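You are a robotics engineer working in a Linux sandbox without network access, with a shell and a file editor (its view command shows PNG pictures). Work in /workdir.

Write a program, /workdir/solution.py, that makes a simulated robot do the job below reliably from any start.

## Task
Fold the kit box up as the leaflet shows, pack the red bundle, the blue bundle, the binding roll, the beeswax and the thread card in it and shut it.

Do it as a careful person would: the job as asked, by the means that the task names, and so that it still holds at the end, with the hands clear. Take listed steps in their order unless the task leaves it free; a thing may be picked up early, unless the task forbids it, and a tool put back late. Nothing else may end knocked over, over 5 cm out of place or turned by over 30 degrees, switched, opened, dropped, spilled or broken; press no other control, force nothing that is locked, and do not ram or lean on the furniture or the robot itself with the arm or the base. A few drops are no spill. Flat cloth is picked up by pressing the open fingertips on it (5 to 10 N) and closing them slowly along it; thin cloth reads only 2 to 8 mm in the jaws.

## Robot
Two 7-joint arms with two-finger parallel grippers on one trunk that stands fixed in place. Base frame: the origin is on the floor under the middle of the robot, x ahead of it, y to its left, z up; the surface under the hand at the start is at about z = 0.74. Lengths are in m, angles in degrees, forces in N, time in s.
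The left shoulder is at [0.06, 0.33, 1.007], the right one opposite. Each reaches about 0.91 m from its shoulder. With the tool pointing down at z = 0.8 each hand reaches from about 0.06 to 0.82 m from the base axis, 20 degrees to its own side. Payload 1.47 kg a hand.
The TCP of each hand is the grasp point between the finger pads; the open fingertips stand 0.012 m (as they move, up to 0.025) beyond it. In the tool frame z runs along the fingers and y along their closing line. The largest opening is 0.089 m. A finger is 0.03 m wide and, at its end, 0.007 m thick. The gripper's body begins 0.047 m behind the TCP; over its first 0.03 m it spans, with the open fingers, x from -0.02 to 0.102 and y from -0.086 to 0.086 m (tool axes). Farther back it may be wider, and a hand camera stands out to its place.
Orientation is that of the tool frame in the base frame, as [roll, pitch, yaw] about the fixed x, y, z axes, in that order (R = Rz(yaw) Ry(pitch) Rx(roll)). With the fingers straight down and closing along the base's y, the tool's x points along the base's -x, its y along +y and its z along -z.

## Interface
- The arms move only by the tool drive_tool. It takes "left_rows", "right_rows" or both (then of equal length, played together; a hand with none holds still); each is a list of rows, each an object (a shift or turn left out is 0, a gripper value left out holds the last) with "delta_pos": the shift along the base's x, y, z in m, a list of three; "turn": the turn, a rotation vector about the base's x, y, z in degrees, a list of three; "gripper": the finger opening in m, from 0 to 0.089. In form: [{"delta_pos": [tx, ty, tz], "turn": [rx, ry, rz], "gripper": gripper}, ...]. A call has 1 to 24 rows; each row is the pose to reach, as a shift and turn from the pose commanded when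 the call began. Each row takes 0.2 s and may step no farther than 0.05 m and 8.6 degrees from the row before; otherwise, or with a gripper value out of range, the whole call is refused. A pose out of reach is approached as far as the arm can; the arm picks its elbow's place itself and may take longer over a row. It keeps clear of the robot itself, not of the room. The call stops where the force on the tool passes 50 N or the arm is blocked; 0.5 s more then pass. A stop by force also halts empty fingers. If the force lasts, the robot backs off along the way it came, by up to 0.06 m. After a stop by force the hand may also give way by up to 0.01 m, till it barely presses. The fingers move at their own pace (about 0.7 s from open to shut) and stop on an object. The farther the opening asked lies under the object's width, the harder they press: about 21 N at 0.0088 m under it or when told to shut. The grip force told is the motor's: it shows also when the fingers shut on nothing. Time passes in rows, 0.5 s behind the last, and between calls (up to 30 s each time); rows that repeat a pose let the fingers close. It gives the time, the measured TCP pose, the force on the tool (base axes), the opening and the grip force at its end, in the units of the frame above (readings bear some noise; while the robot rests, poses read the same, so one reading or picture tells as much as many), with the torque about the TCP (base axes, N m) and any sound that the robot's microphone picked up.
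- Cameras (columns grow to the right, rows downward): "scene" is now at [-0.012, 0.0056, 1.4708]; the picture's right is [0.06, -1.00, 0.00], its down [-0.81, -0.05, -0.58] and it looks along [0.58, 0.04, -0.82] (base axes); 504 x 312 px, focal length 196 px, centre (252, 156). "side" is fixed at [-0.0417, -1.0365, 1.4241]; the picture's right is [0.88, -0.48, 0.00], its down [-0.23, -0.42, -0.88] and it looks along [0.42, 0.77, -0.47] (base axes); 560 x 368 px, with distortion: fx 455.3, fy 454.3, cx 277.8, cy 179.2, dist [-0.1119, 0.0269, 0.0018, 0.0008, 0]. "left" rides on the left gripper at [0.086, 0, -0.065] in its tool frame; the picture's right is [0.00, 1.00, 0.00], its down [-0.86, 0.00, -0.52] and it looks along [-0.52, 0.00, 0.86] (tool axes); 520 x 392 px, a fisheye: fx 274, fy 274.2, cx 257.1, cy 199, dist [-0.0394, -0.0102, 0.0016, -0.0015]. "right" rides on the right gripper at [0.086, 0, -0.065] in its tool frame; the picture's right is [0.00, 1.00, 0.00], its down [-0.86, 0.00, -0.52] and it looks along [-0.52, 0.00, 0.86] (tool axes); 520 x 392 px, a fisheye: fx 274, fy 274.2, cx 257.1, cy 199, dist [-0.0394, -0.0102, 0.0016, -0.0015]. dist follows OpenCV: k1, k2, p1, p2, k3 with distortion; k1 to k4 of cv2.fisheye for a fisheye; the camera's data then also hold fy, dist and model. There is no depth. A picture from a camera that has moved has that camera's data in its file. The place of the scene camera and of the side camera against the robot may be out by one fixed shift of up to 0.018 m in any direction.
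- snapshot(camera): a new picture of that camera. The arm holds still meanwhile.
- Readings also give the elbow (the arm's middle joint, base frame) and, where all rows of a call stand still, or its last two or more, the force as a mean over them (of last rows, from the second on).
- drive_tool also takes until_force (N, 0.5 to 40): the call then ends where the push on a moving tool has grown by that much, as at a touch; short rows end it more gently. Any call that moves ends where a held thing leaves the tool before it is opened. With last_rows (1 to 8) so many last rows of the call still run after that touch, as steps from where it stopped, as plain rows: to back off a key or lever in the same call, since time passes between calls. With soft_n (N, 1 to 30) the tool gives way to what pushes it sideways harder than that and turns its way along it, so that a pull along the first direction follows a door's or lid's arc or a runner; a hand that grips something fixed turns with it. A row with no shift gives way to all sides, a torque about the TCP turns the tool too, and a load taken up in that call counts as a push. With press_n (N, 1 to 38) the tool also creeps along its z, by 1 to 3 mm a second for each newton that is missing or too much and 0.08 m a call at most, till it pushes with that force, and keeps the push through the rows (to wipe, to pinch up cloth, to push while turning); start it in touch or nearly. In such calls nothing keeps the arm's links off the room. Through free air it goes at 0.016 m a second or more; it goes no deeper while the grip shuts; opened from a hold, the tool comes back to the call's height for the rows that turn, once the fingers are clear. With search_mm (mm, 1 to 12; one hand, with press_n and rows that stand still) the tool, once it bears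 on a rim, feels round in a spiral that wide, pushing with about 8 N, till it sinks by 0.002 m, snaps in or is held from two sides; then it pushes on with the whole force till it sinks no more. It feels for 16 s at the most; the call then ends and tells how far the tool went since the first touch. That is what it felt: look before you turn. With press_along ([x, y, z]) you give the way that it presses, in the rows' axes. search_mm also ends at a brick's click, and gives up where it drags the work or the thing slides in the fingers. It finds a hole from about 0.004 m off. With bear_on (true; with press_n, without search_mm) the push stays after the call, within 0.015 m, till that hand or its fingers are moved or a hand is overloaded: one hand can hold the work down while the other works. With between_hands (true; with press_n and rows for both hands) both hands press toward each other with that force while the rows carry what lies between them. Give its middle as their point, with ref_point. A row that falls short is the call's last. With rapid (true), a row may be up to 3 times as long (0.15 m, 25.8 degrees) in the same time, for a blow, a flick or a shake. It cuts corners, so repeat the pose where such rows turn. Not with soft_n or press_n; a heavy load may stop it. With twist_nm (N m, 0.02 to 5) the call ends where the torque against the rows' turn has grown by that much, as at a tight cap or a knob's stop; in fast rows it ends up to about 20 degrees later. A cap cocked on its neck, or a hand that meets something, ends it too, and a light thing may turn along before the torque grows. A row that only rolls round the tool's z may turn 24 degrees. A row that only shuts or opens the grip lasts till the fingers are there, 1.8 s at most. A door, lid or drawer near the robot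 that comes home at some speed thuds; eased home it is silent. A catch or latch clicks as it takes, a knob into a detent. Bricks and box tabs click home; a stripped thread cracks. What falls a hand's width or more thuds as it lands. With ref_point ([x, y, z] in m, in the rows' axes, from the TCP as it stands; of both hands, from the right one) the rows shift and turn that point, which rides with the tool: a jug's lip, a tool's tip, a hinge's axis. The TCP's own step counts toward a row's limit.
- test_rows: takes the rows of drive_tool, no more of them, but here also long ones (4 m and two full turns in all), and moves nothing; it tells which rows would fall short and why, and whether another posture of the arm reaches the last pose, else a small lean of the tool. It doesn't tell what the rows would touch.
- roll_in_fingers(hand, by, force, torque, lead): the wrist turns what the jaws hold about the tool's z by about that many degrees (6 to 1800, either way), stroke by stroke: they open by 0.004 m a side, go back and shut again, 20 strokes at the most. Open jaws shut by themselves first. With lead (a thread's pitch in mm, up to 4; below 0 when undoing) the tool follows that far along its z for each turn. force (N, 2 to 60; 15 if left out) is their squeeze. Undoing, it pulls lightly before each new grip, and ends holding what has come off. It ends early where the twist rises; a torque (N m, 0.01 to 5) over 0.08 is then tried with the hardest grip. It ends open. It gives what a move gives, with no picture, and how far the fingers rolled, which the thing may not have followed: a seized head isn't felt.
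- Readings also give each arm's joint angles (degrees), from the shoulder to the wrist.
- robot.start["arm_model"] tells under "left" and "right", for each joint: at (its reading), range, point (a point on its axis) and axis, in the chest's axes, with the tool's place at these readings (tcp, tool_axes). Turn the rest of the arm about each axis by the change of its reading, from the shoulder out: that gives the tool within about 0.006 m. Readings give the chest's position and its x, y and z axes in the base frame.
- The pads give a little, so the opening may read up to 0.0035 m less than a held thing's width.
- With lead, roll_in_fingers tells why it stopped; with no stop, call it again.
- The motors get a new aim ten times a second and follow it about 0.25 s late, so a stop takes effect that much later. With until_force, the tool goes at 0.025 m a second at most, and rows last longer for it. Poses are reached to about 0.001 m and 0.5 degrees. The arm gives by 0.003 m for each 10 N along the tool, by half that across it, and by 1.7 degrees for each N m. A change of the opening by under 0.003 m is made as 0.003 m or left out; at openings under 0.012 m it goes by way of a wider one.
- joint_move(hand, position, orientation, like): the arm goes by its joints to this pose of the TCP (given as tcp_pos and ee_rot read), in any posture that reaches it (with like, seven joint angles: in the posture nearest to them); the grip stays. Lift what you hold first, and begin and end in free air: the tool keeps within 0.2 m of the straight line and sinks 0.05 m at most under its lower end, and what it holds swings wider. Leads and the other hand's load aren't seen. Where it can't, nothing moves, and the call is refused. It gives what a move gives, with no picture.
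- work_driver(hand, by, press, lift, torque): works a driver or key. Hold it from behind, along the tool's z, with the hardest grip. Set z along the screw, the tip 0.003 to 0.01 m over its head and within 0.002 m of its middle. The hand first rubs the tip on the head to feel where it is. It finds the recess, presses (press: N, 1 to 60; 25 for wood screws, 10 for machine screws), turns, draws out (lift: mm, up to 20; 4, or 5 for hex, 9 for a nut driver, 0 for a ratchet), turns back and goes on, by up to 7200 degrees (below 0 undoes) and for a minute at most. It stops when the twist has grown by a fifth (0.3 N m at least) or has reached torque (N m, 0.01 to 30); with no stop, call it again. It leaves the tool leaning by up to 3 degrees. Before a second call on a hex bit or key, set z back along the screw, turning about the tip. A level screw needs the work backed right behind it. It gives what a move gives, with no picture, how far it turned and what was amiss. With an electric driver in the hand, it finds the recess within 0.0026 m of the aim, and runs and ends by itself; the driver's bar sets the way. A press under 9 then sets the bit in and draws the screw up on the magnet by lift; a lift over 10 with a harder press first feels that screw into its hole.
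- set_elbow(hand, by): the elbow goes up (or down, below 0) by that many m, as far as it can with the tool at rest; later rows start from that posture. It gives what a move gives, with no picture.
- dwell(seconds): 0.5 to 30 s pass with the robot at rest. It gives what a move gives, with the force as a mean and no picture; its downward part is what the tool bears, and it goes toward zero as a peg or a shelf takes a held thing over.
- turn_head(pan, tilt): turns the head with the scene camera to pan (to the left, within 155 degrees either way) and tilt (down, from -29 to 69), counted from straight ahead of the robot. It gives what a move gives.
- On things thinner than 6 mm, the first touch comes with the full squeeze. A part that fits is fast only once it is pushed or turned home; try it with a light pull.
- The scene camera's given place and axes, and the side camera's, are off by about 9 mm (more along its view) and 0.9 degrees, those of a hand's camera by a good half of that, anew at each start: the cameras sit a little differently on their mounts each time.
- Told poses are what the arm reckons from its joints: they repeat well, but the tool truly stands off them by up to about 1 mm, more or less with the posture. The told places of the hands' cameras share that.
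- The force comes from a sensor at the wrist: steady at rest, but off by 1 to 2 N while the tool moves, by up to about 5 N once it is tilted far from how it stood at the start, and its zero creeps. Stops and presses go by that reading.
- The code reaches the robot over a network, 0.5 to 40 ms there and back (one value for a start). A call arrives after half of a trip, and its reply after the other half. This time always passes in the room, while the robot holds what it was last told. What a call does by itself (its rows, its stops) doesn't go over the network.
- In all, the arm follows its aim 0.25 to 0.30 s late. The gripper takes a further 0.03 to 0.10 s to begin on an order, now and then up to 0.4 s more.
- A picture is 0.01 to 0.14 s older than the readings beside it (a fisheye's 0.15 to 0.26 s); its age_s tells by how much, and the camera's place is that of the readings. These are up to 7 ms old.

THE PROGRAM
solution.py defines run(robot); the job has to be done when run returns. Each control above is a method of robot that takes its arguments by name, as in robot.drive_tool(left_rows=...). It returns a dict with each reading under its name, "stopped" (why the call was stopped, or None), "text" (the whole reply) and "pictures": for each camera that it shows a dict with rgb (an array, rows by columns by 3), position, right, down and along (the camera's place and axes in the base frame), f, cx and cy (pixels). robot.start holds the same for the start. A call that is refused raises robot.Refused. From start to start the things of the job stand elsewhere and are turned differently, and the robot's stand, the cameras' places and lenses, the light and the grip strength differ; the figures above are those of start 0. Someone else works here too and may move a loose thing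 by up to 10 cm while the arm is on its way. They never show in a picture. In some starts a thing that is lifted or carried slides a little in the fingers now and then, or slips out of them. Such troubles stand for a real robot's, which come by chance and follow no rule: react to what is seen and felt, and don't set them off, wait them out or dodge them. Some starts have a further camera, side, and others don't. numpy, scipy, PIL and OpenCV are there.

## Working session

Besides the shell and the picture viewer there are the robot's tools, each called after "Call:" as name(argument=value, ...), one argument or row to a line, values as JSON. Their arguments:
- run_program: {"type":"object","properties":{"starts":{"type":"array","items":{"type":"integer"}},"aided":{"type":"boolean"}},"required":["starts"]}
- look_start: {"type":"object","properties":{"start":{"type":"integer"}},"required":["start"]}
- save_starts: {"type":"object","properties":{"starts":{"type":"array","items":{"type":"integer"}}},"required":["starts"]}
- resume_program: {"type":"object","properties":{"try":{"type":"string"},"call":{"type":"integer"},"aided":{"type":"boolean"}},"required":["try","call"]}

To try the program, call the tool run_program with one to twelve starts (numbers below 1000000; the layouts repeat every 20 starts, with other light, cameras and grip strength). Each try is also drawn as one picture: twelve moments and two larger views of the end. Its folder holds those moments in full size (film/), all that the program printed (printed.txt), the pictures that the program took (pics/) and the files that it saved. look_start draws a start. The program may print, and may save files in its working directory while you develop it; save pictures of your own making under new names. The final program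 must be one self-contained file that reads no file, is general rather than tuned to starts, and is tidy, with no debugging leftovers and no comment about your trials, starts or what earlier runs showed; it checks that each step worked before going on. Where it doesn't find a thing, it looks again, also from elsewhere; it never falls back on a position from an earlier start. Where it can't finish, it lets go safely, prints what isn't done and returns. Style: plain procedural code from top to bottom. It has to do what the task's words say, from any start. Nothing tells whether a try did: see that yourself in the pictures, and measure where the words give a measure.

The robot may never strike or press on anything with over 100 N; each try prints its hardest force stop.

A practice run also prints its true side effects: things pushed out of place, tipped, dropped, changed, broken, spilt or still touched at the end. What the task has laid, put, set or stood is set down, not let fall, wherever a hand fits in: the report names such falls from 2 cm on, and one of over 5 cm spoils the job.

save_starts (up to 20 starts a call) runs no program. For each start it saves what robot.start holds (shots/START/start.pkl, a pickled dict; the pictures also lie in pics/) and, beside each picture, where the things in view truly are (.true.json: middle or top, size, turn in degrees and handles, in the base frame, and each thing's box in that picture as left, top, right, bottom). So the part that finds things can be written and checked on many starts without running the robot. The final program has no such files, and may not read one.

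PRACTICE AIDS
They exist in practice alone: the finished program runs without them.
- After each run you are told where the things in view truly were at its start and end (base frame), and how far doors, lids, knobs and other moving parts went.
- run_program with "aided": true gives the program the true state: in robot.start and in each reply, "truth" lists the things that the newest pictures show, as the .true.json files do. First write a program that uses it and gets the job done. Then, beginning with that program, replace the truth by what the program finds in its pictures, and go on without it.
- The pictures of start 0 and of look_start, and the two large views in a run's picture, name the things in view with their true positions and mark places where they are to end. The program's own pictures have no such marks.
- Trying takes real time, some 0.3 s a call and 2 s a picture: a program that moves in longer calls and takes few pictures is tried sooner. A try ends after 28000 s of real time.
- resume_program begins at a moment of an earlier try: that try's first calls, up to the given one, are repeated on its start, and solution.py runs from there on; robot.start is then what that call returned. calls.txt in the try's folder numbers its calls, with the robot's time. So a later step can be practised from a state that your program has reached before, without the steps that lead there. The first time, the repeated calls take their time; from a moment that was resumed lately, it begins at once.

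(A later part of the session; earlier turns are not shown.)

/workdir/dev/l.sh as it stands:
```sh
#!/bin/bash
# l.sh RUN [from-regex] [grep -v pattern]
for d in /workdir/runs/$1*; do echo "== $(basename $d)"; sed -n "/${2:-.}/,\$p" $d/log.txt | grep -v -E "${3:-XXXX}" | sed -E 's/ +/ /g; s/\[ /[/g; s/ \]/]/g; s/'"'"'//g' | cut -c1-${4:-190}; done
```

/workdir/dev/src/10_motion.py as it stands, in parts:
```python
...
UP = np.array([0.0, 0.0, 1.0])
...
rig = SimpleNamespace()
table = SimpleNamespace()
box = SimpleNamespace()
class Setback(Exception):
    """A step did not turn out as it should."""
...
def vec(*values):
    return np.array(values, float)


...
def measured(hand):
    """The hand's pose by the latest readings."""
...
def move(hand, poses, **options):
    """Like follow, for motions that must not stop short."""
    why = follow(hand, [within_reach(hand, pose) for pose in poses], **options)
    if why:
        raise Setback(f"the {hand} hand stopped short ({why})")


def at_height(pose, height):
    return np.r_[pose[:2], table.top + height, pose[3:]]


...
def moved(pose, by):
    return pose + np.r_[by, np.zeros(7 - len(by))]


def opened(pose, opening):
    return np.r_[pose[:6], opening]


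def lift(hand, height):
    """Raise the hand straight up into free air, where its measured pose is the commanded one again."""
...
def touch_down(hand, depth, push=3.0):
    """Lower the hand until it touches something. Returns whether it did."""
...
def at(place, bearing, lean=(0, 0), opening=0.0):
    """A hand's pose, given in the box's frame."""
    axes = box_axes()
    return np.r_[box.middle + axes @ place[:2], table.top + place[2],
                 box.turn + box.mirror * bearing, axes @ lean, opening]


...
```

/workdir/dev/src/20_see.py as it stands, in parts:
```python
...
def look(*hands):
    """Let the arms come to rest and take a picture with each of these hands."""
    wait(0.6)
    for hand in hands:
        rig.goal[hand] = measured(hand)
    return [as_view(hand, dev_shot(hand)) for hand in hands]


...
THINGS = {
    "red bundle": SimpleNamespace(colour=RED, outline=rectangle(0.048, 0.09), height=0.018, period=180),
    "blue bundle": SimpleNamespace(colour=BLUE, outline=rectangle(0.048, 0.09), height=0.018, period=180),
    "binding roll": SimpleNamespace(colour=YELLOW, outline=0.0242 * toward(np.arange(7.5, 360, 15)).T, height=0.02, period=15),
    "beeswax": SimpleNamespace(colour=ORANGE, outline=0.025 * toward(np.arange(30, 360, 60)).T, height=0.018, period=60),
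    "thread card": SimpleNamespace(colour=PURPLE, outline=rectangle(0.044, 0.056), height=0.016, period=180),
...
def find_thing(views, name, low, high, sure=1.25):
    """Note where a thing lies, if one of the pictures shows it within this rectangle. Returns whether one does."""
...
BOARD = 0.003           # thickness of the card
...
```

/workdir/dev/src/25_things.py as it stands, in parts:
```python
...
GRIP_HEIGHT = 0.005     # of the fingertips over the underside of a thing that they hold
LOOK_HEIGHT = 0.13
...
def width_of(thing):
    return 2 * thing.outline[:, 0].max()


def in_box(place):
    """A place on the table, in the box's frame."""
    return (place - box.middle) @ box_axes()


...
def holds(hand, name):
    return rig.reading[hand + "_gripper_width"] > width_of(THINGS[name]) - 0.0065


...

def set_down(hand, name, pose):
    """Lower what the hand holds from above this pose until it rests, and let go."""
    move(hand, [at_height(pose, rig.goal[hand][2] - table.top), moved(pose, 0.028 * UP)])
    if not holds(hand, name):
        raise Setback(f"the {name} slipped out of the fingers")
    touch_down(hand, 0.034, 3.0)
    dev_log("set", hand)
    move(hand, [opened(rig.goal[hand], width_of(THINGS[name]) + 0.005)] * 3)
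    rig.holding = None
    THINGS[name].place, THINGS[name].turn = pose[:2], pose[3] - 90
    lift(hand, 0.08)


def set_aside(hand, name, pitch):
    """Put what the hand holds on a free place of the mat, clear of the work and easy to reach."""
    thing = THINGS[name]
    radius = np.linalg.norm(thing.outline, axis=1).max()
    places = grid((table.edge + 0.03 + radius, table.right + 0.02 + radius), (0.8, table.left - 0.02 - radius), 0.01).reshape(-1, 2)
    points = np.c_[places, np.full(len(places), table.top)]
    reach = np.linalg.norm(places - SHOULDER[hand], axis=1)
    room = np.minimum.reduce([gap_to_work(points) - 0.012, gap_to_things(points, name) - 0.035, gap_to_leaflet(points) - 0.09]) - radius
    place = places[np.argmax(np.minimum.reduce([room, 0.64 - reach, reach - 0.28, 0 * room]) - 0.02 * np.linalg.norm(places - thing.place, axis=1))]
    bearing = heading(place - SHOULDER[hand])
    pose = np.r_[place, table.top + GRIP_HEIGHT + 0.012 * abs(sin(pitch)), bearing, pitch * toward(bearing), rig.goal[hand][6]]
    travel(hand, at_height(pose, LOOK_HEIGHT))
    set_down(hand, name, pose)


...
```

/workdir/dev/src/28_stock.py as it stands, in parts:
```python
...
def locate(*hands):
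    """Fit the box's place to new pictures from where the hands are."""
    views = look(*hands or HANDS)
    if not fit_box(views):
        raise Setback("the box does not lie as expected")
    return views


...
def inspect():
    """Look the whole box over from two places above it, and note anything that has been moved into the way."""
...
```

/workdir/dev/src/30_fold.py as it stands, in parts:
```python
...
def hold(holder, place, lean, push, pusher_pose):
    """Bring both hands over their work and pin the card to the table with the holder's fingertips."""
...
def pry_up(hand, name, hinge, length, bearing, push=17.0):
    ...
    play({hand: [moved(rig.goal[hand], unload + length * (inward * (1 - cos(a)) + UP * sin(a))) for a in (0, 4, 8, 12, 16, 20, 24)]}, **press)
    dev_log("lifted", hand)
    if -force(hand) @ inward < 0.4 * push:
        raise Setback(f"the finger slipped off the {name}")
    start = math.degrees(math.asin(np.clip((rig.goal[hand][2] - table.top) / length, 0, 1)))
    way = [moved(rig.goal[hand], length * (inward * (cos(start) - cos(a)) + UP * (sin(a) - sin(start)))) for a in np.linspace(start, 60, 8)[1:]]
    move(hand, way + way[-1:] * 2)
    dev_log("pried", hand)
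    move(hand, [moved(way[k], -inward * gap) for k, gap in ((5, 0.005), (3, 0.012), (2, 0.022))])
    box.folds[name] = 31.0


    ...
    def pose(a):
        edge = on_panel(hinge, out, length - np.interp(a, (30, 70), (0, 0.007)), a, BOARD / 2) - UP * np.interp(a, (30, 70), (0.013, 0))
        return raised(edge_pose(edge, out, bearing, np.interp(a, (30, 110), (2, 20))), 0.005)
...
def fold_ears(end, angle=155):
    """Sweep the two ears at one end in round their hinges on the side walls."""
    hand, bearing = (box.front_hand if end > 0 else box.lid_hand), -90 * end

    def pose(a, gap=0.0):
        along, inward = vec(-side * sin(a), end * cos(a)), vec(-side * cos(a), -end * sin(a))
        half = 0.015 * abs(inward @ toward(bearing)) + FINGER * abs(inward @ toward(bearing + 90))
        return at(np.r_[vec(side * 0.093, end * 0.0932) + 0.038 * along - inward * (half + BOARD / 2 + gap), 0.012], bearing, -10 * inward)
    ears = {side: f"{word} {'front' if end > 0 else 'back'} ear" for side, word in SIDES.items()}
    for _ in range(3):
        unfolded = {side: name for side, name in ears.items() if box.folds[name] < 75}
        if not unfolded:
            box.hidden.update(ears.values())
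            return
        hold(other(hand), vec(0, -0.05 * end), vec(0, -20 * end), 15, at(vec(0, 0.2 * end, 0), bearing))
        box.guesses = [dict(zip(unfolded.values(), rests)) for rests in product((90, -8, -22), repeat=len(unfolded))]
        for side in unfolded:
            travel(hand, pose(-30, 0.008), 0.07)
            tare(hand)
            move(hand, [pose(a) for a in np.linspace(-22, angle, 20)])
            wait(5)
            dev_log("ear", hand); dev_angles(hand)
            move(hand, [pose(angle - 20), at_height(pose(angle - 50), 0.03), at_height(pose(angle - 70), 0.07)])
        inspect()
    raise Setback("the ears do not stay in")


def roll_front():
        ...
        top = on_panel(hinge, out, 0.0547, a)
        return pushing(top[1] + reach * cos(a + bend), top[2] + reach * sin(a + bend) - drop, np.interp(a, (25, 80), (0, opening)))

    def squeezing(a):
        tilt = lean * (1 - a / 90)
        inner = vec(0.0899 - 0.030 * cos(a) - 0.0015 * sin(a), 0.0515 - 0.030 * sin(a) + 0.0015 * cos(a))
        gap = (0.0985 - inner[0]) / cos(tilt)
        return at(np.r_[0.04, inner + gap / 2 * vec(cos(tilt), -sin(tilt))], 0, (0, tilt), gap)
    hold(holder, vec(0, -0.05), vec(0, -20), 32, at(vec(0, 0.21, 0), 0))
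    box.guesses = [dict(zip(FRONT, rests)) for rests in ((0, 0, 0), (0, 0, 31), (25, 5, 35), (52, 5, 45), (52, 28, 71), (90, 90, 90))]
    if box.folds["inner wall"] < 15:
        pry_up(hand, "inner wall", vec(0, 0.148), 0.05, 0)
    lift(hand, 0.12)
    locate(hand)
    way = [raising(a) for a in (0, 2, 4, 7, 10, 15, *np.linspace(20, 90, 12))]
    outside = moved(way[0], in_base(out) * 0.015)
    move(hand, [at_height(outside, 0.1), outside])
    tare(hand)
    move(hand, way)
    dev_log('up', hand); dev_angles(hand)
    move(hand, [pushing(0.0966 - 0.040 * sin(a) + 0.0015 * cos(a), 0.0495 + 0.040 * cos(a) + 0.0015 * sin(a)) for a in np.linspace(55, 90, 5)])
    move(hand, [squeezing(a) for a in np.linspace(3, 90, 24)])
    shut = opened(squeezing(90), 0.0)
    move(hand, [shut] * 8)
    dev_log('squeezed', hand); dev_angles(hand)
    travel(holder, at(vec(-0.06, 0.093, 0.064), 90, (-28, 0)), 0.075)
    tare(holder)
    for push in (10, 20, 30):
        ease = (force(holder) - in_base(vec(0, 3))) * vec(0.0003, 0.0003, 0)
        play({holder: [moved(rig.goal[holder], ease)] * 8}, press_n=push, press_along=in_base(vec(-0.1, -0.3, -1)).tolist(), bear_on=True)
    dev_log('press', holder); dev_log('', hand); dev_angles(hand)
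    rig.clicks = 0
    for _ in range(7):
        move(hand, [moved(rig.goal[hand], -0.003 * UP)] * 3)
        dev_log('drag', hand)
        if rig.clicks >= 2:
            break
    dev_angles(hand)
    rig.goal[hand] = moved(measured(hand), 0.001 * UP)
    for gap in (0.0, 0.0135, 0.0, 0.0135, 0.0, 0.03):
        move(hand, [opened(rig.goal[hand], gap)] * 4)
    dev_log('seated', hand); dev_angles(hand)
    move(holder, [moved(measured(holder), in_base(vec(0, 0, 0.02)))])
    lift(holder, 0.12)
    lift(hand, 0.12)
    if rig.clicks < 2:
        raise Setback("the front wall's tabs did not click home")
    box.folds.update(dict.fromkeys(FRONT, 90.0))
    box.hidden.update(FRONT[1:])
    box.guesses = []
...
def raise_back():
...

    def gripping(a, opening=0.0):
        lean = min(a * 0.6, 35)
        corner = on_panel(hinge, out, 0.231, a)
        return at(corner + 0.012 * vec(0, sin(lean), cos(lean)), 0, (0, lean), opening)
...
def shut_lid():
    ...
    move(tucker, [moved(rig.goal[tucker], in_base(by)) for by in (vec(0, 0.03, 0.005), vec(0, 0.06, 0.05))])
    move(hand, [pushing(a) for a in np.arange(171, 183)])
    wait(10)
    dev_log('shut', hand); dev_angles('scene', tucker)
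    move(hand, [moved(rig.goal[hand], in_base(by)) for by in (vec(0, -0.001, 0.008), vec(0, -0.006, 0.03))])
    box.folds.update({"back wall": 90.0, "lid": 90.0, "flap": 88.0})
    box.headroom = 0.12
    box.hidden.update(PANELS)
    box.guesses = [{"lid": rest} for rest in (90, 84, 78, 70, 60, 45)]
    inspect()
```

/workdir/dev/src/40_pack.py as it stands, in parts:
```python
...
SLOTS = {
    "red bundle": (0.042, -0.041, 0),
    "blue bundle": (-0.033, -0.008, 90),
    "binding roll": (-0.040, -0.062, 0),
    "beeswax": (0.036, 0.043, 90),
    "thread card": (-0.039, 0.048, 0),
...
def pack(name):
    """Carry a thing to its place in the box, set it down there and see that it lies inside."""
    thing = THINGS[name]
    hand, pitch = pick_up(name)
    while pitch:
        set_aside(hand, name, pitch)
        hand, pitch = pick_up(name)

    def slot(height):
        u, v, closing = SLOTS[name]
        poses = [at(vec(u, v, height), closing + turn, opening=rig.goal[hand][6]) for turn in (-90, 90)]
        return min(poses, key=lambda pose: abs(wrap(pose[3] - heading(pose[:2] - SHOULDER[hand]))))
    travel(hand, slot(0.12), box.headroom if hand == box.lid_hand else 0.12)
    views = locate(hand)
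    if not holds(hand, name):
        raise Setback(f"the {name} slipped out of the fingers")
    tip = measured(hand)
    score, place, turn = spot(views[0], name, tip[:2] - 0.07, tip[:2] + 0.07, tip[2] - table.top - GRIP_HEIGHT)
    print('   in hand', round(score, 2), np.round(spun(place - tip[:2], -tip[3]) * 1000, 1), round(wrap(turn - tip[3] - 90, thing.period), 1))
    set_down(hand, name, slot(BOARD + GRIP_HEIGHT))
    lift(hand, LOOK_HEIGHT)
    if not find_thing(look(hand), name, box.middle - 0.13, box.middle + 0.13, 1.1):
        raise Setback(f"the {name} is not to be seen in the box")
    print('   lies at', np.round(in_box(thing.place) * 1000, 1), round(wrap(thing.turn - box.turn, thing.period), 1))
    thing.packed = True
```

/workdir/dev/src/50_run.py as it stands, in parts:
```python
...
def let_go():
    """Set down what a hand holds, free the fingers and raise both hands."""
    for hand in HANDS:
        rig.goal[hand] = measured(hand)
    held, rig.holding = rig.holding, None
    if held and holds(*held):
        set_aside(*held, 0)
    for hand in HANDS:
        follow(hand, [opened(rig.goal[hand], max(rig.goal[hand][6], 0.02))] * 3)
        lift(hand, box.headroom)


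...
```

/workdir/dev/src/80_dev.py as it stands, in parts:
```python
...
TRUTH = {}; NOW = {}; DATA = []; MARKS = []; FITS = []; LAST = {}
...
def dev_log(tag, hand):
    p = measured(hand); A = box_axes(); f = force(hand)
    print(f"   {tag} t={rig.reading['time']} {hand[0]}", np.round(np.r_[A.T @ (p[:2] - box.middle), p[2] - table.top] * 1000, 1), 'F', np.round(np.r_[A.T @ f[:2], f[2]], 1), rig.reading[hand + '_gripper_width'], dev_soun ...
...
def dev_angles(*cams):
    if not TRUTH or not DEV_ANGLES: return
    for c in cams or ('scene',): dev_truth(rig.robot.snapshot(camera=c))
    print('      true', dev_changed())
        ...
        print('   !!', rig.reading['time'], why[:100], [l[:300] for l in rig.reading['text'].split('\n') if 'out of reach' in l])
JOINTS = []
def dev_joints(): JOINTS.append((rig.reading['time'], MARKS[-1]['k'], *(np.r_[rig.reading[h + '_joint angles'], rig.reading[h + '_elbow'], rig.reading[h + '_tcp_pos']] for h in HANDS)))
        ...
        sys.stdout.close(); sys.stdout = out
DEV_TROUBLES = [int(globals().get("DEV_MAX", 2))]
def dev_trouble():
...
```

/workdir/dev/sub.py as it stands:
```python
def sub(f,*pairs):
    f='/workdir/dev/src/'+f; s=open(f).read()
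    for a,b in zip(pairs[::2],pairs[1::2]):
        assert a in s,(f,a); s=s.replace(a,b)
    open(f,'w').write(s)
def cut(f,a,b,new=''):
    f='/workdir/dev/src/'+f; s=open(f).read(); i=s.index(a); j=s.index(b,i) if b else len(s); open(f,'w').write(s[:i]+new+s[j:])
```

```bash
cd /workdir && dev/l.sh 041_start41 "^1 the far" "File" 130 | sed -n 2,24p; grep -E " (8[0-9]|9[0-6])\.[0-9] s" runs/041_start41/calls.txt | tr '\n' ';'
```

```text
1 the far side t=29.9 real=53
 spot#10 blue bundle 1.82 [0.443 0.391] err [-1. 3.] 0 
 gripped t=48.1 l [146.8 -391.3 5.1] F [-0.1 -0.1 -0.2] 0.0481 
 set t=56.1 l [163.5 -441.6 3.1] F [-0.2 -0.3 2.2] 0.0481 
 spot#11 binding roll 1.68 [0.605 -0.295] err [2. -2.] -2 
 gripped t=68.2 r [-146.2 249.8 4.4] F [0. 0. -0.2] 0.0476 
 set t=77.0 r [-147.3 338.8 1.] F [0. 0.3 0.6] 0.0476 
 spot#12 beeswax 1.83 [0.694 -0.242] err [-2. -1.] 1 
 gripped t=90.9 r [-42.8 262.5 4.3] F [-0.1 -0.2 -0.] 0.0435 
 !! 92.2 stopped in row 4 (right hand): the held thing left the tool; the commanded pose is now the measured []
the far side: the beeswax slipped out of the fingers
 at [make_room:1353, clear_work_room:872, set_aside:860, set_down:839] 95.9
 fit#16 341/0 0.50px at [0.567 -0.008] 38.0 err [-1.5 1.4] -0.0 
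 spot#16 red bundle 1.72 [0.635 0.431] err [-2. 2.] 0 
 spot#16 blue bundle 1.72 [0.427 0.443] err [0. 2.] 0 
 spot#16 binding roll 1.71 [0.653 -0.365] err [-3. 1.] 2 
 spot#16 beeswax 1.82 [0.701 -0.242] err [2. -1.] -4 
 spot#16 thread card 1.72 [0.551 -0.427] err [-1. 1.] 0 
 spot#17 beeswax 1.83 [0.697 -0.242] err [-2. -1.] 0 
 gripped t=133.6 r [-42.3 264.7 5.] F [-0.3 0.2 0.2] 0.0432 
 set t=142.1 r [-173.3 420. 5.] F [-0.4 0.2 1.1] 0.0432 
 fit#19 214/0 0.62px at [0.567 -0.008] 37.7 err [-1.5 0.9] -0.3 
 !! 160.1 stopped in row 7 (right hand): the held thing left the tool; the commanded pose is now the measured []
61 80.5 s drive_tool;62 82.8 s drive_tool;63 83.5 s drive_tool;64 84.6 s dwell;65 84.6 s snapshot;66 86.0 s drive_tool;67 87.0 s dwell;68 89.3 s drive_tool;69 90.9 s drive_tool;70 92.2 s drive_tool;71 93.9 s drive_tool;72 94.6 s drive_tool;73 95.9 s drive_tool;
```

```bash
cd /workdir && cat > /tmp/e.py <<'E'
exec(open('/workdir/dev/sub.py').read())
sub('10_motion.py','''            parted = rig.holding is None and re.search(r"row (\\d+).*left the tool", why)
''','''            parted = re.search(r"row (\\d+).*left the tool", why)
            if parted and rig.holding and rig.holding[0] in ways:
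                dev_log("slip", rig.holding[0])
                raise Setback(f"the {rig.holding[1]} slipped out of the fingers")
''')
sub('30_fold.py','''((5, 0.005), (3, 0.012), (2, 0.022))])
''','''((5, 0.005), (3, 0.012), (2, 0.022), (2, 0.022))])
    rig.goal[hand] = measured(hand)
''','''            box.hidden.update(ears.values())
''','',
'''    rig.clicks = 0
''','',
'''    hold(holder, vec(0, -0.05), vec(0, -20), 32, at(vec(0, 0.21, 0), 0))
''','''    if "wall top" in box.hidden:
        return
    hold(holder, vec(0, -0.05), vec(0, -20), 32, at(vec(0, 0.21, 0), 0))
''',
'''    dev_log('seated', hand); dev_angles(hand)''','''    dev_log('seated', hand); dev_log('', holder); dev_angles(hand)''',
'''    def gripping(a, opening=0.0):''','''    def gripping(a, opening=0.0):''',
'''    box.guesses = [{"lid": rest} for rest in (90, 84, 78, 70, 60, 45)]
    inspect()
''','''    box.guesses = [{"lid": rest} for rest in (90, 84, 78, 70, 60, 45)]
    inspect()
    if box.folds["lid"] < 87:
        raise Setback("the lid does not stay shut")
''')
cut('25_things.py','def set_down','def set_aside','''def set_down(hand, name, pose, gently=0.028):
    """Lower what the hand holds from above this pose, the last stretch gently, until it rests, and let go."""
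    move(hand, [at_height(pose, rig.goal[hand][2] - table.top), moved(pose, gently * UP)])
    if not holds(hand, name):
        raise Setback(f"the {name} slipped out of the fingers")
    touch_down(hand, gently + 0.006, 3.0)
    dev_log("set", hand)
    if rig.goal[hand][2] > pose[2] + 0.013:
        raise Setback(f"the {name} came down on something")
    rig.holding = None
    move(hand, [opened(rig.goal[hand], width_of(THINGS[name]) + 0.005)] * 3)
    THINGS[name].place, THINGS[name].turn = pose[:2], pose[3] - 90
    lift(hand, 0.08)


''')
cut('40_pack.py','''    views = locate(hand)''',None,'''    locate(hand)
    set_down(hand, name, slot(BOARD + GRIP_HEIGHT), 0.06)
    lift(hand, LOOK_HEIGHT)
    if not find_thing(look(hand), name, box.middle - 0.09, box.middle + 0.09, 1.0):
        raise Setback(f"the {name} is not to be seen in the box")
    dev_lies(name)
    thing.packed = True
''')
sub('80_dev.py','JOINTS = []','''def dev_lies(name):
    t = TRUTH.get(name)
    if t: print('   lies off slot', np.round((in_box(vec(*t['centre'][:2])) - SLOTS[name][:2]) * 1000, 1), round(t['centre'][2], 3))
JOINTS = []''','[int(globals().get("DEV_MAX", 2))]','[4]')
sub('50_run.py','''    held, rig.holding = rig.holding, None
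    if held and holds(*held):
        set_aside(*held, 0)
''','''    if rig.holding and holds(*rig.holding):
        set_aside(*rig.holding, 0)
    rig.holding = None
''')
E
python3 /tmp/e.py; dev/build.sh; cat > dev/s.sh <<'E'
#!/bin/bash
# s.sh RUN : short summary of troubles
for d in /workdir/runs/$1*; do echo "== $(basename $d) $(grep -E '^[0-9]+ ' $d/log.txt | tail -1 | cut -c1-40) | $(tail -1 $d/log.txt)"; grep -E '^[a-z].*: |^ +at \[|!!|Error|slip t=' $d/log.txt | grep -v "left the tool\|enough" | sed -E 's/ +/ /g; s/'"'"'//g' | cut -c1-${2:-170}; done
E
chmod +x dev/s.sh
```

```text
(no output)
```

Call:
run_program(
  starts=[41,42,56,49],
  aided=true,
)

```text
start 41: the program ran to its end; ended at 726 s after 518 calls; force stops 0; side effects: none; picture: runs/045_start41/film.png
truly, at the start (base frame, m): kit box middle [0.568, -0.009, 0.741], turned 38.0 degrees; red bundle middle [0.637, 0.429, 0.749], turned -144.0 degrees; kit box inside top [0.567, -0.007, 0.743], turned 38.0 degrees; blue bundle middle [0.444, 0.388, 0.749], turned -17.0 degrees; binding roll middle [0.603, -0.293, 0.75], turned 92.0 degrees; beeswax middle [0.696, -0.241, 0.749], turned 93.0 degrees; thread card middle [0.552, -0.428, 0.748], turned -101.0 degrees; kit box left front ear middle [0.553, -0.176, 0.741], turned to -0.0 degrees (shut 90.0, open 0.0); kit box lid middle [0.422, 0.177, 0.741], turned to 0.0 degrees (shut 90.0, open 0.0); kit box back wall middle [0.494, 0.086, 0.741], turned to -0.0 degrees (shut 90.0, open 0.0); kit box left lid wing middle [0.337, 0.114, 0.741], turned to 0.0 degrees (shut 90.0, open 0.0); kit box right lid wing middle [0.504, 0.245, 0.741], turned to 0.0 degrees (shut 90.0, open 0.0); kit box lid flap middle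 [0.354, 0.265, 0.741], turned to 0.0 degrees (shut 90.0, open 0.0); kit box left back ear middle [0.403, 0.015, 0.741], turned to 0.0 degrees (shut 90.0, open 0.0); kit box right back ear middle [0.585, 0.157, 0.741], turned to 0.0 degrees (shut 90.0, open 0.0); kit box inner wall middle [0.676, -0.147, 0.741], turned to 0.0 degrees (shut 90.0, open 0.0)
truly, at the end (base frame, m): kit box middle [0.493, -0.086, 0.742], turned -1.0 degrees; red bundle middle [0.637, 0.429, 0.749], turned -144.0 degrees; kit box inside top [0.493, -0.084, 0.743], turned -1.0 degrees; blue bundle middle [0.425, 0.44, 0.749], turned 17.0 degrees; binding roll middle [0.656, -0.366, 0.75], turned 73.0 degrees; beeswax middle [0.691, -0.445, 0.749], turned 110.0 degrees; thread card middle [0.552, -0.428, 0.748], turned -101.0 degrees; kit box right lid wing middle [0.584, 0.153, 0.76], turned to 86.3 degrees (shut 90.0, open 0.0); kit box left lid wing middle [0.39, 0.155, 0.742], turned to 0.1 degrees (shut 90.0, open 0.0); kit box lid middle [0.496, 0.151, 0.741], turned to 0.0 degrees (shut 90.0, open 0.0); kit box right back ear middle [0.559, 0.008, 0.766], turned to 87.7 degrees (shut 90.0, open 0.0); kit box back wall middle [0.495, 0.035, 0.741], turned to -0.0 degrees (shut 90.0, open 0.0); kit box left back ear middle [0.429, 0.009, 0.766], turned to 89.5 degrees (shut 90.0, open 0.0); kit box lid flap middle [0.498, 0.261, 0.742], turned to 0.0 degrees (shut 90.0, open 0.0); kit box right side middle [0.585, -0.087, 0.766], turned to 89.1 degrees (shut 90.0, open 0.0); kit box left side middle [0.401, -0.084, 0.766], turned to 89.1 degrees (shut 90.0, open 0.0)
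truly, parts that move: kit box left front ear turns from 90 (shut) to 0 (open) degrees: -0 at the start, -13.3 to 156.4 on the way, 89.6 at the end; kit box lid turns from 90 (shut) to 0 (open) degrees: 0 at the start, 0 to 0 on the way, 0 at the end; kit box back wall turns from 90 (shut) to 0 (open) degrees: -0 at the start, -0.7 to -0 on the way, -0 at the end; kit box left lid wing turns from 90 (shut) to 0 (open) degrees: 0 at the start, 0 to 0.1 on the way, 0.1 at the end; kit box right lid wing turns from 90 (shut) to 0 (open) degrees: 0 at the start, 0 to 146 on the way, 86.3 at the end; kit box lid flap turns from 90 (shut) to 0 (open) degrees: 0 at the start, 0 to 0 on the way, 0 at the end; kit box left back ear turns from 90 (shut) to 0 (open) degrees: 0 at the start, -13.3 to 153.1 on the way, 89.5 at the end; kit box right back ear turns from 90 (shut) to 0 (open) degrees: 0 at the start, -13.9 to 151.5 on the way, 87.7 at the end

start 42: the program ran to its end; ended at 957 s after 625 calls; force stops 0; side effects: none; picture: runs/045_start42/film.png
truly, at the start (base frame, m): kit box middle [0.559, 0.081, 0.741], turned -166.0 degrees; red bundle middle [0.57, 0.393, 0.749], turned -4.0 degrees; kit box inside top [0.559, 0.08, 0.743], turned -166.0 degrees; blue bundle middle [0.592, 0.522, 0.749], turned -22.0 degrees; binding roll middle [0.641, -0.359, 0.75], turned 85.0 degrees; beeswax middle [0.864, -0.249, 0.749], turned 14.0 degrees; thread card middle [0.492, -0.399, 0.748], turned 71.0 degrees; kit box right front ear middle [0.417, 0.172, 0.741], turned to -0.0 degrees (shut 90.0, open 0.0); kit box front wall middle [0.53, 0.198, 0.741], turned to -0.0 degrees (shut 90.0, open 0.0); kit box right side middle [0.447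, 0.053, 0.741], turned to 0.0 degrees (shut 90.0, open 0.0); kit box wall top middle [0.523, 0.225, 0.741], turned to -0.0 degrees (shut 90.0, open 0.0); kit box inner wall middle [0.517, 0.251, 0.741], turned to 0.0 degrees (shut 90.0, open 0.0); kit box right lid wing middle [0.514, -0.177, 0.741], turned to 0.0 degrees (shut 90.0, open 0.0); kit box left front ear middle [0.641, 0.228, 0.741], turned to -0.0 degrees (shut 90.0, open 0.0); kit box right back ear middle [0.476, -0.063, 0.741], turned to 0.0 degrees (shut 90.0, open 0.0); kit box left side middle [0.671, 0.109, 0.741], turned to 0.0 degrees (shut 90.0, open 0.0)
truly, at the end (base frame, m): kit box middle [0.539, 0.079, 0.741], turned -178.0 degrees; red bundle middle [0.586, 0.038, 0.752], turned -88.0 degrees; kit box inside top [0.539, 0.077, 0.743], turned -178.0 degrees; blue bundle middle [0.509, 0.072, 0.752], turned 1.0 degrees; binding roll middle [0.504, 0.016, 0.753], turned 175.0 degrees; beeswax middle [0.574, 0.123, 0.752], turned 3.0 degrees; thread card middle [0.5, 0.124, 0.751], turned -179.0 degrees; kit box lid middle [0.539, 0.072, 0.789], turned to 92.9 degrees (shut 90.0, open 0.0); kit box left lid wing middle [0.627, 0.078, 0.77], turned to 87.7 degrees (shut 90.0, open 0.0); kit box left side middle [0.631, 0.082, 0.766], turned to 89.3 degrees (shut 90.0, open 0.0); kit box wall top middle [0.536, 0.172, 0.79], turned to 86.2 degrees (shut 90.0, open 0.0); kit box lid flap middle [0.536, 0.164, 0.769], turned to 86.7 degrees (shut 90.0, open 0.0); kit box left front ear middle [0.599, 0.174, 0.766], turned to 89.6 degrees (shut 90.0, open 0.0); kit box left back ear middle [0.607, -0.012, 0.766], turned to 89.5 degrees (shut 90.0, open 0.0); kit box inner wall middle [0.536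, 0.169, 0.766], turned to 92.9 degrees (shut 90.0, open 0.0); kit box front wall middle [0.536, 0.176, 0.766], turned to 89.4 degrees (shut 90.0, open 0.0)
truly, parts that move: kit box right front ear turns from 90 (shut) to 0 (open) degrees: -0 at the start, -11.8 to 156.9 on the way, 89.6 at the end; kit box front wall turns from 90 (shut) to 0 (open) degrees: -0 at the start, -0 to 90.6 on the way, 89.4 at the end; kit box right side turns from 90 (shut) to 0 (open) degrees: 0 at the start, 0 to 140.2 on the way, 89.3 at the end; kit box wall top turns from 90 (shut) to 0 (open) degrees: -0 at the start, -0 to 87.6 on the way, 86.2 at the end; kit box inner wall turns from 90 (shut) to 0 (open) degrees: 0 at the start, 0 to 125.6 on the way, 92.9 at the end; kit box right lid wing turns from 90 (shut) to 0 (open) degrees: 0 at the start, 0 to 159.4 on the way, 94.6 at the end; kit box left front ear turns from 90 (shut) to 0 (open) degrees: -0 at the start, -12.6 to 150 on the way, 89.6 at the end; kit box right back ear turns from 90 (shut) to 0 (open) degrees: 0 at the start, -11.8 to 154.3 on the way, 89.4 at the end

start 56: the program ran to its end; ended at 470 s after 325 calls; force stops 0; side effects: kit box front is still touched; kit box inner is still touched; kit box flap is still touched; picture: runs/045_start56/film.png
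truly, at the start (base frame, m): kit box middle [0.35, 0.05, 0.741], turned -174.0 degrees; red bundle middle [0.464, 0.353, 0.749], turned 133.0 degrees; kit box inside top [0.35, 0.048, 0.743], turned -174.0 degrees; blue bundle middle [0.674, 0.315, 0.749], turned -120.0 degrees; binding roll middle [0.287, -0.365, 0.75], turned -51.0 degrees; beeswax middle [0.527, -0.44, 0.749], turned -117.0 degrees; thread card middle [0.403, -0.452, 0.748], turned 108.0 degrees; kit box left front ear middle [0.453, 0.183, 0.741], turned to -0.0 degrees (shut 90.0, open 0.0); kit box left side middle [0.465, 0.061, 0.741], turned to 0.0 degrees (shut 90.0, open 0.0); kit box front wall middle [0.338, 0.17, 0.741], turned to -0.0 degrees (shut 90.0, open 0.0); kit box wall top middle [0.336, 0.197, 0.741], turned to -0.0 degrees (shut 90.0, open 0.0); kit box inner wall middle [0.333, 0.224, 0.741], turned to 0.0 degrees (shut 90.0, open 0.0); kit box lid middle [0.373, -0.185, 0.741], turned to 0.0 degrees (shut 90.0, open 0.0); kit box left lid wing middle [0.479, -0.178, 0.741], turned to 0.0 degrees (shut 90.0, open 0.0); kit box lid flap middle [0.384, -0.296, 0.741], turned to 0.0 degrees (shut 90.0, open 0.0); kit box right lid wing middle [0.268, -0.199, 0.741], turned to 0.0 degrees (shut 90.0, open 0.0)
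truly, at the end (base frame, m): kit box middle [0.409, 0.273, 0.95], turned 88.0 degrees; red bundle middle [0.463, 0.393, 0.749], turned -171.0 degrees; kit box inside top [0.407, 0.273, 0.951], turned 88.0 degrees; blue bundle middle [0.674, 0.315, 0.749], turned -120.0 degrees; binding roll middle [0.287, -0.365, 0.75], turned -51.0 degrees; beeswax middle [0.527, -0.44, 0.749], turned -117.0 degrees; thread card middle [0.403, -0.452, 0.748], turned 108.0 degrees; kit box wall top middle [0.502, 0.281, 1.0], turned to 47.9 degrees (shut 90.0, open 0.0); kit box left front ear middle [0.5, 0.214, 0.989], turned to 89.9 degrees (shut 90.0, open 0.0); kit box inner wall middle [0.496, 0.277, 0.979], turned to 122.6 degrees (shut 90.0, open 0.0); kit box front wall middle [0.505, 0.275, 0.975], turned to 90.5 degrees (shut 90.0, open 0.0); kit box right front ear middle [0.503, 0.338, 0.963], turned to 89.9 degrees (shut 90.0, open 0.0); kit box left side middle [0.406, 0.187, 0.992], turned to 87.5 degrees (shut 90.0, open 0.0); kit box right side middle [0.411, 0.368, 0.954], turned to 87.5 degrees (shut 90.0, open 0.0); kit box right back ear middle [0.317, 0.344, 0.96], turned to 89.0 degrees (shut 90.0, open 0.0); kit box left back ear middle [0.286, 0.187, 0.991], turned to -7.2 degrees (shut 90.0, open 0.0)
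truly, parts that move: kit box left front ear turns from 90 (shut) to 0 (open) degrees: -0 at the start, -15.9 to 151.8 on the way, 89.9 at the end; kit box left side turns from 90 (shut) to 0 (open) degrees: 0 at the start, 0 to 141.8 on the way, 87.5 at the end; kit box front wall turns from 90 (shut) to 0 (open) degrees: -0 at the start, -0 to 90.6 on the way, 90.5 at the end; kit box wall top turns from 90 (shut) to 0 (open) degrees: -0 at the start, -0.1 to 59.4 on the way, 47.9 at the end; kit box inner wall turns from 90 (shut) to 0 (open) degrees: 0 at the start, 0 to 124.2 on the way, 122.6 at the end; kit box lid turns from 90 (shut) to 0 (open) degrees: 0 at the start, 0 to 0 on the way, -0 at the end; kit box left lid wing turns from 90 (shut) to 0 (open) degrees: 0 at the start, -1.4 to 0 on the way, -1.4 at the end; kit box lid flap turns from 90 (shut) to 0 (open) degrees: 0 at the start, 0 to 0 on the way, 0 at the end

start 49: the program ran to its end; ended at 963 s after 652 calls; force stops 0; side effects: none; picture: runs/045_start49/film.png
truly, at the start (base frame, m): kit box middle [0.427, 0.108, 0.741], turned -178.0 degrees; red bundle middle [0.385, 0.39, 0.749], turned 114.0 degrees; kit box inside top [0.428, 0.107, 0.743], turned -178.0 degrees; blue bundle middle [0.536, 0.391, 0.749], turned -58.0 degrees; binding roll middle [0.49, -0.332, 0.75], turned 164.0 degrees; beeswax middle [0.638, -0.173, 0.749], turned -67.0 degrees; thread card middle [0.71, -0.169, 0.748], turned -169.0 degrees; kit box inner wall middle [0.422, 0.283, 0.741], turned to 0.0 degrees (shut 90.0, open 0.0); kit box wall top middle [0.422, 0.257, 0.741], turned to -0.0 degrees (shut 90.0, open 0.0); kit box front wall middle [0.423, 0.229, 0.741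], turned to -0.0 degrees (shut 90.0, open 0.0); kit box left front ear middle [0.539, 0.235, 0.741], turned to -0.0 degrees (shut 90.0, open 0.0); kit box lid middle [0.436, -0.128, 0.741], turned to 0.0 degrees (shut 90.0, open 0.0); kit box right front ear middle [0.308, 0.227, 0.741], turned to -0.0 degrees (shut 90.0, open 0.0); kit box left lid wing middle [0.541, -0.127, 0.741], turned to 0.0 degrees (shut 90.0, open 0.0); kit box back wall middle [0.432, -0.012, 0.741], turned to -0.0 degrees (shut 90.0, open 0.0); kit box right lid wing middle [0.33, -0.135, 0.741], turned to 0.0 degrees (shut 90.0, open 0.0)
truly, at the end (base frame, m): kit box middle [0.475, 0.074, 0.741], turned -178.0 degrees; red bundle middle [0.52, 0.035, 0.752], turned 92.0 degrees; kit box inside top [0.475, 0.072, 0.743], turned -178.0 degrees; blue bundle middle [0.517, 0.343, 0.749], turned 7.0 degrees; binding roll middle [0.489, -0.365, 0.75], turned 160.0 degrees; beeswax middle [0.693, -0.265, 0.749], turned -55.0 degrees; thread card middle [0.71, -0.169, 0.748], turned -169.0 degrees; kit box wall top middle [0.471, 0.167, 0.79], turned to 86.8 degrees (shut 90.0, open 0.0); kit box front wall middle [0.471, 0.17, 0.766], turned to 89.4 degrees (shut 90.0, open 0.0); kit box left front ear middle [0.534, 0.17, 0.766], turned to 89.6 degrees (shut 90.0, open 0.0); kit box inner wall middle [0.471, 0.163, 0.766], turned to 92.3 degrees (shut 90.0, open 0.0); kit box right front ear middle [0.409, 0.164, 0.766], turned to 89.6 degrees (shut 90.0, open 0.0); kit box left side middle [0.567, 0.078, 0.766], turned to 89.1 degrees (shut 90.0, open 0.0); kit box right side middle [0.383, 0.07, 0.766], turned to 89.1 degrees (shut 90.0, open 0.0); kit box lid flap middle [0.488, -0.212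, 0.891], turned to 59.6 degrees (shut 90.0, open 0.0); kit box leaflet middle [0.772, 0.149, 0.873], turned -85.0 degrees
truly, parts that move: kit box inner wall turns from 90 (shut) to 0 (open) degrees: 0 at the start, 0 to 124.5 on the way, 92.3 at the end; kit box wall top turns from 90 (shut) to 0 (open) degrees: -0 at the start, -0 to 88.1 on the way, 86.8 at the end; kit box front wall turns from 90 (shut) to 0 (open) degrees: -0 at the start, -0 to 90.6 on the way, 89.4 at the end; kit box left front ear turns from 90 (shut) to 0 (open) degrees: -0 at the start, -17.7 to 151.6 on the way, 89.6 at the end; kit box lid turns from 90 (shut) to 0 (open) degrees: 0 at the start, 0 to 15 on the way, 2.1 at the end; kit box right front ear turns from 90 (shut) to 0 (open) degrees: -0 at the start, -12.8 to 154.2 on the way, 89.6 at the end; kit box left lid wing turns from 90 (shut) to 0 (open) degrees: 0 at the start, 0 to 147.8 on the way, 87.4 at the end; kit box back wall turns from 90 (shut) to 0 (open) degrees: -0 at the start, -0.6 to 32.5 on the way, 32.5 at the end
```

```bash
cd /workdir; dev/s.sh 045 260
```

```text
== 045_start41 7 the near wing t=597.1 real=812 | end 725.5 real=946
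 slip t=52.4 l [ 163.2 -441.7 34.7] F [-0.1 0.1 -0.4] 0.038 heard: thud
the far side: the blue bundle slipped out of the fingers
 at [clear_work_room:884, set_aside:872, set_down:847, move:205, follow:182, play:159] 52.4
 !! 604.1 out of reach [right hand out of reach, approached as far as the arm can: row 3 (row 3: joint 1 at its end (1 is at the shoulder); short by 0.021 m and 0.0 degrees)]
 !! 606.0 out of reach [right hand out of reach, approached as far as the arm can: row 1 (row 1: joint 1 at its end (1 is at the shoulder); short by 0.021 m and 1.0 degrees)]
 !! 607.5 out of reach [right hand out of reach, approached as far as the arm can: row 1 (row 1: joint 1 at its end (1 is at the shoulder); short by 0.021 m and 1.0 degrees)]
 !! 609.1 out of reach [right hand out of reach, approached as far as the arm can: row 1 (row 1: joint 1 at its end (1 is at the shoulder); short by 0.021 m and 1.0 degrees)]
the near wing: the hands stopped short (out of reach)
 at [<lambda>:1398, fold_wing:1122, fold_up:1103, hold:1031, bring_both:261, move_both:196] 609.1
 !! 618.2 out of reach [right hand out of reach, approached as far as the arm can: row 1 (row 1: joint 1 at its end (1 is at the shoulder); short by 0.02 m and 0.0 degrees)]
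 !! 619.8 out of reach [right hand out of reach, approached as far as the arm can: row 1 (row 1: joint 1 at its end (1 is at the shoulder); short by 0.014 m and 0.0 degrees)]
 !! 621.4 out of reach [right hand out of reach, approached as far as the arm can: row 1 (row 1: joint 1 at its end (1 is at the shoulder); short by 0.007 m and 0.0 degrees)]
 !! 622.9 out of reach [right hand out of reach, approached as far as the arm can: row 1 (row 1: joint 1 at its end (1 is at the shoulder); short by 0.004 m and 1.0 degrees)]
 !! 652.6 out of reach [right hand out of reach, approached as far as the arm can: row 3 (row 3: joint 1 at its end (1 is at the shoulder); short by 0.021 m and 0.0 degrees)]
 !! 654.2 out of reach [right hand out of reach, approached as far as the arm can: row 1 (row 1: joint 1 at its end (1 is at the shoulder); short by 0.022 m and 0.0 degrees)]
 !! 655.8 out of reach [right hand out of reach, approached as far as the arm can: row 1 (row 1: joint 1 at its end (1 is at the shoulder); short by 0.022 m and 0.0 degrees)]
 !! 657.3 out of reach [right hand out of reach, approached as far as the arm can: row 1 (row 1: joint 1 at its end (1 is at the shoulder); short by 0.021 m and 0.0 degrees)]
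the near wing: the hands stopped short (out of reach)
 at [<lambda>:1398, fold_wing:1122, fold_up:1103, hold:1031, bring_both:261, move_both:196] 657.3
 !! 665.2 out of reach [right hand out of reach, approached as far as the arm can: row 1 (row 1: joint 1 at its end (1 is at the shoulder); short by 0.02 m and 0.0 degrees)]
 !! 666.8 out of reach [right hand out of reach, approached as far as the arm can: row 1 (row 1: joint 1 at its end (1 is at the shoulder); short by 0.01 m and 0.0 degrees)]
 !! 668.4 out of reach [right hand out of reach, approached as far as the arm can: row 1 (row 1: joint 1 at its end (1 is at the shoulder); short by 0.009 m and 1.0 degrees)]
 !! 670.0 out of reach [right hand out of reach, approached as far as the arm can: row 1 (row 1: joint 1 at its end (1 is at the shoulder); short by 0.008 m and 1.0 degrees)]
 !! 686.8 out of reach [right hand out of reach, approached as far as the arm can: row 3 (row 3: joint 1 at its end (1 is at the shoulder); short by 0.02 m and 0.0 degrees)]
 !! 688.4 out of reach [right hand out of reach, approached as far as the arm can: row 1 (row 1: joint 1 at its end (1 is at the shoulder); short by 0.02 m and 0.0 degrees)]
 !! 690.0 out of reach [right hand out of reach, approached as far as the arm can: row 1 (row 1: joint 1 at its end (1 is at the shoulder); short by 0.02 m and 0.0 degrees)]
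 !! 691.5 out of reach [right hand out of reach, approached as far as the arm can: row 1 (row 1: joint 1 at its end (1 is at the shoulder); short by 0.02 m and 1.0 degrees)]
the near wing: the hands stopped short (out of reach)
 at [<lambda>:1398, fold_wing:1122, fold_up:1103, hold:1031, bring_both:261, move_both:196] 691.5
 !! 699.6 out of reach [right hand out of reach, approached as far as the arm can: row 1 (row 1: joint 1 at its end (1 is at the shoulder); short by 0.02 m and 0.0 degrees)]
 !! 701.1 out of reach [right hand out of reach, approached as far as the arm can: row 1 (row 1: joint 1 at its end (1 is at the shoulder); short by 0.015 m and 0.0 degrees)]
 !! 702.7 out of reach [right hand out of reach, approached as far as the arm can: row 1 (row 1: joint 1 at its end (1 is at the shoulder); short by 0.012 m and 0.0 degrees)]
 !! 704.2 out of reach [right hand out of reach, approached as far as the arm can: row 1 (row 1: joint 1 at its end (1 is at the shoulder); short by 0.009 m and 1.0 degrees)]
 !! 720.0 out of reach [right hand out of reach, approached as far as the arm can: row 3 (row 3: joint 1 at its end (1 is at the shoulder); short by 0.018 m and 0.0 degrees)]
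 !! 722.4 out of reach [right hand out of reach, approached as far as the arm can: row 1 (row 1: joint 1 at its end (1 is at the shoulder); short by 0.018 m and 0.0 degrees)]
 !! 723.9 out of reach [right hand out of reach, approached as far as the arm can: row 1 (row 1: joint 1 at its end (1 is at the shoulder); short by 0.018 m and 0.0 degrees)]
 !! 725.5 out of reach [right hand out of reach, approached as far as the arm can: row 1 (row 1: joint 1 at its end (1 is at the shoulder); short by 0.018 m and 0.0 degrees)]
the near wing: the hands stopped short (out of reach)
 at [<lambda>:1398, fold_wing:1122, fold_up:1103, hold:1031, bring_both:261, move_both:196] 725.5
== 045_start42 15 shutting the lid t=890.9 real=1192 | end 957.1 real=1300
== 045_start49 11 packing the blue bundle t=745.3 real= | end 962.9 real=1267
packing the blue bundle: the box does not lie as expected
 at [<lambda>:1401, pack:1329, locate:948] 762.5
packing the blue bundle: the box does not lie as expected
 at [<lambda>:1401, pack:1329, locate:948] 812.5
packing the blue bundle: the box does not lie as expected
 at [<lambda>:1401, pack:1329, locate:948] 863.1
packing the blue bundle: the box does not lie as expected
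 at [<lambda>:1401, pack:1329, locate:948] 913.8
 slip t=962.9 l [ 24.5 194. 119.8] F [ 0.3 -0. -0.1] 0.0381 heard: thud
packing the blue bundle: the blue bundle slipped out of the fingers
 at [<lambda>:1401, pack:1328, travel:721, move:205, follow:182, play:159] 962.9
== 045_start56 5 the front wall t=340.5 real=459 | end 470.1 real=677
 !! 395.7 out of reach [right hand out of reach, approached as far as the arm can: row 4 (row 4: joint 1 at its end (1 is at the shoulder); short by 0.007 m and 1.0 degrees)]
 !! 397.6 out of reach [right hand out of reach, approached as far as the arm can: row 1 (row 1: joint 1 at its end (1 is at the shoulder); short by 0.006 m and 1.0 degrees)]
 !! 399.3 out of reach [right hand out of reach, approached as far as the arm can: row 1 (row 1: joint 1 at its end (1 is at the shoulder); short by 0.006 m and 1.0 degrees)]
 !! 401.0 out of reach [right hand out of reach, approached as far as the arm can: row 1 (row 1: joint 1 at its end (1 is at the shoulder); short by 0.007 m and 1.0 degrees)]
the front wall: the right hand stopped short (out of reach)
 at [roll_front:1194, travel:721, move:207] 401.0
the front wall: the box is lost from sight
 at [take_stock:980, recognise_box:960] 424.0
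the front wall: the box is lost from sight
 at [take_stock:980, recognise_box:960] 440.5
the front wall: the box is lost from sight
 at [take_stock:980, recognise_box:960] 455.2
the front wall: the box is lost from sight
 at [take_stock:980, recognise_box:960] 470.1
```

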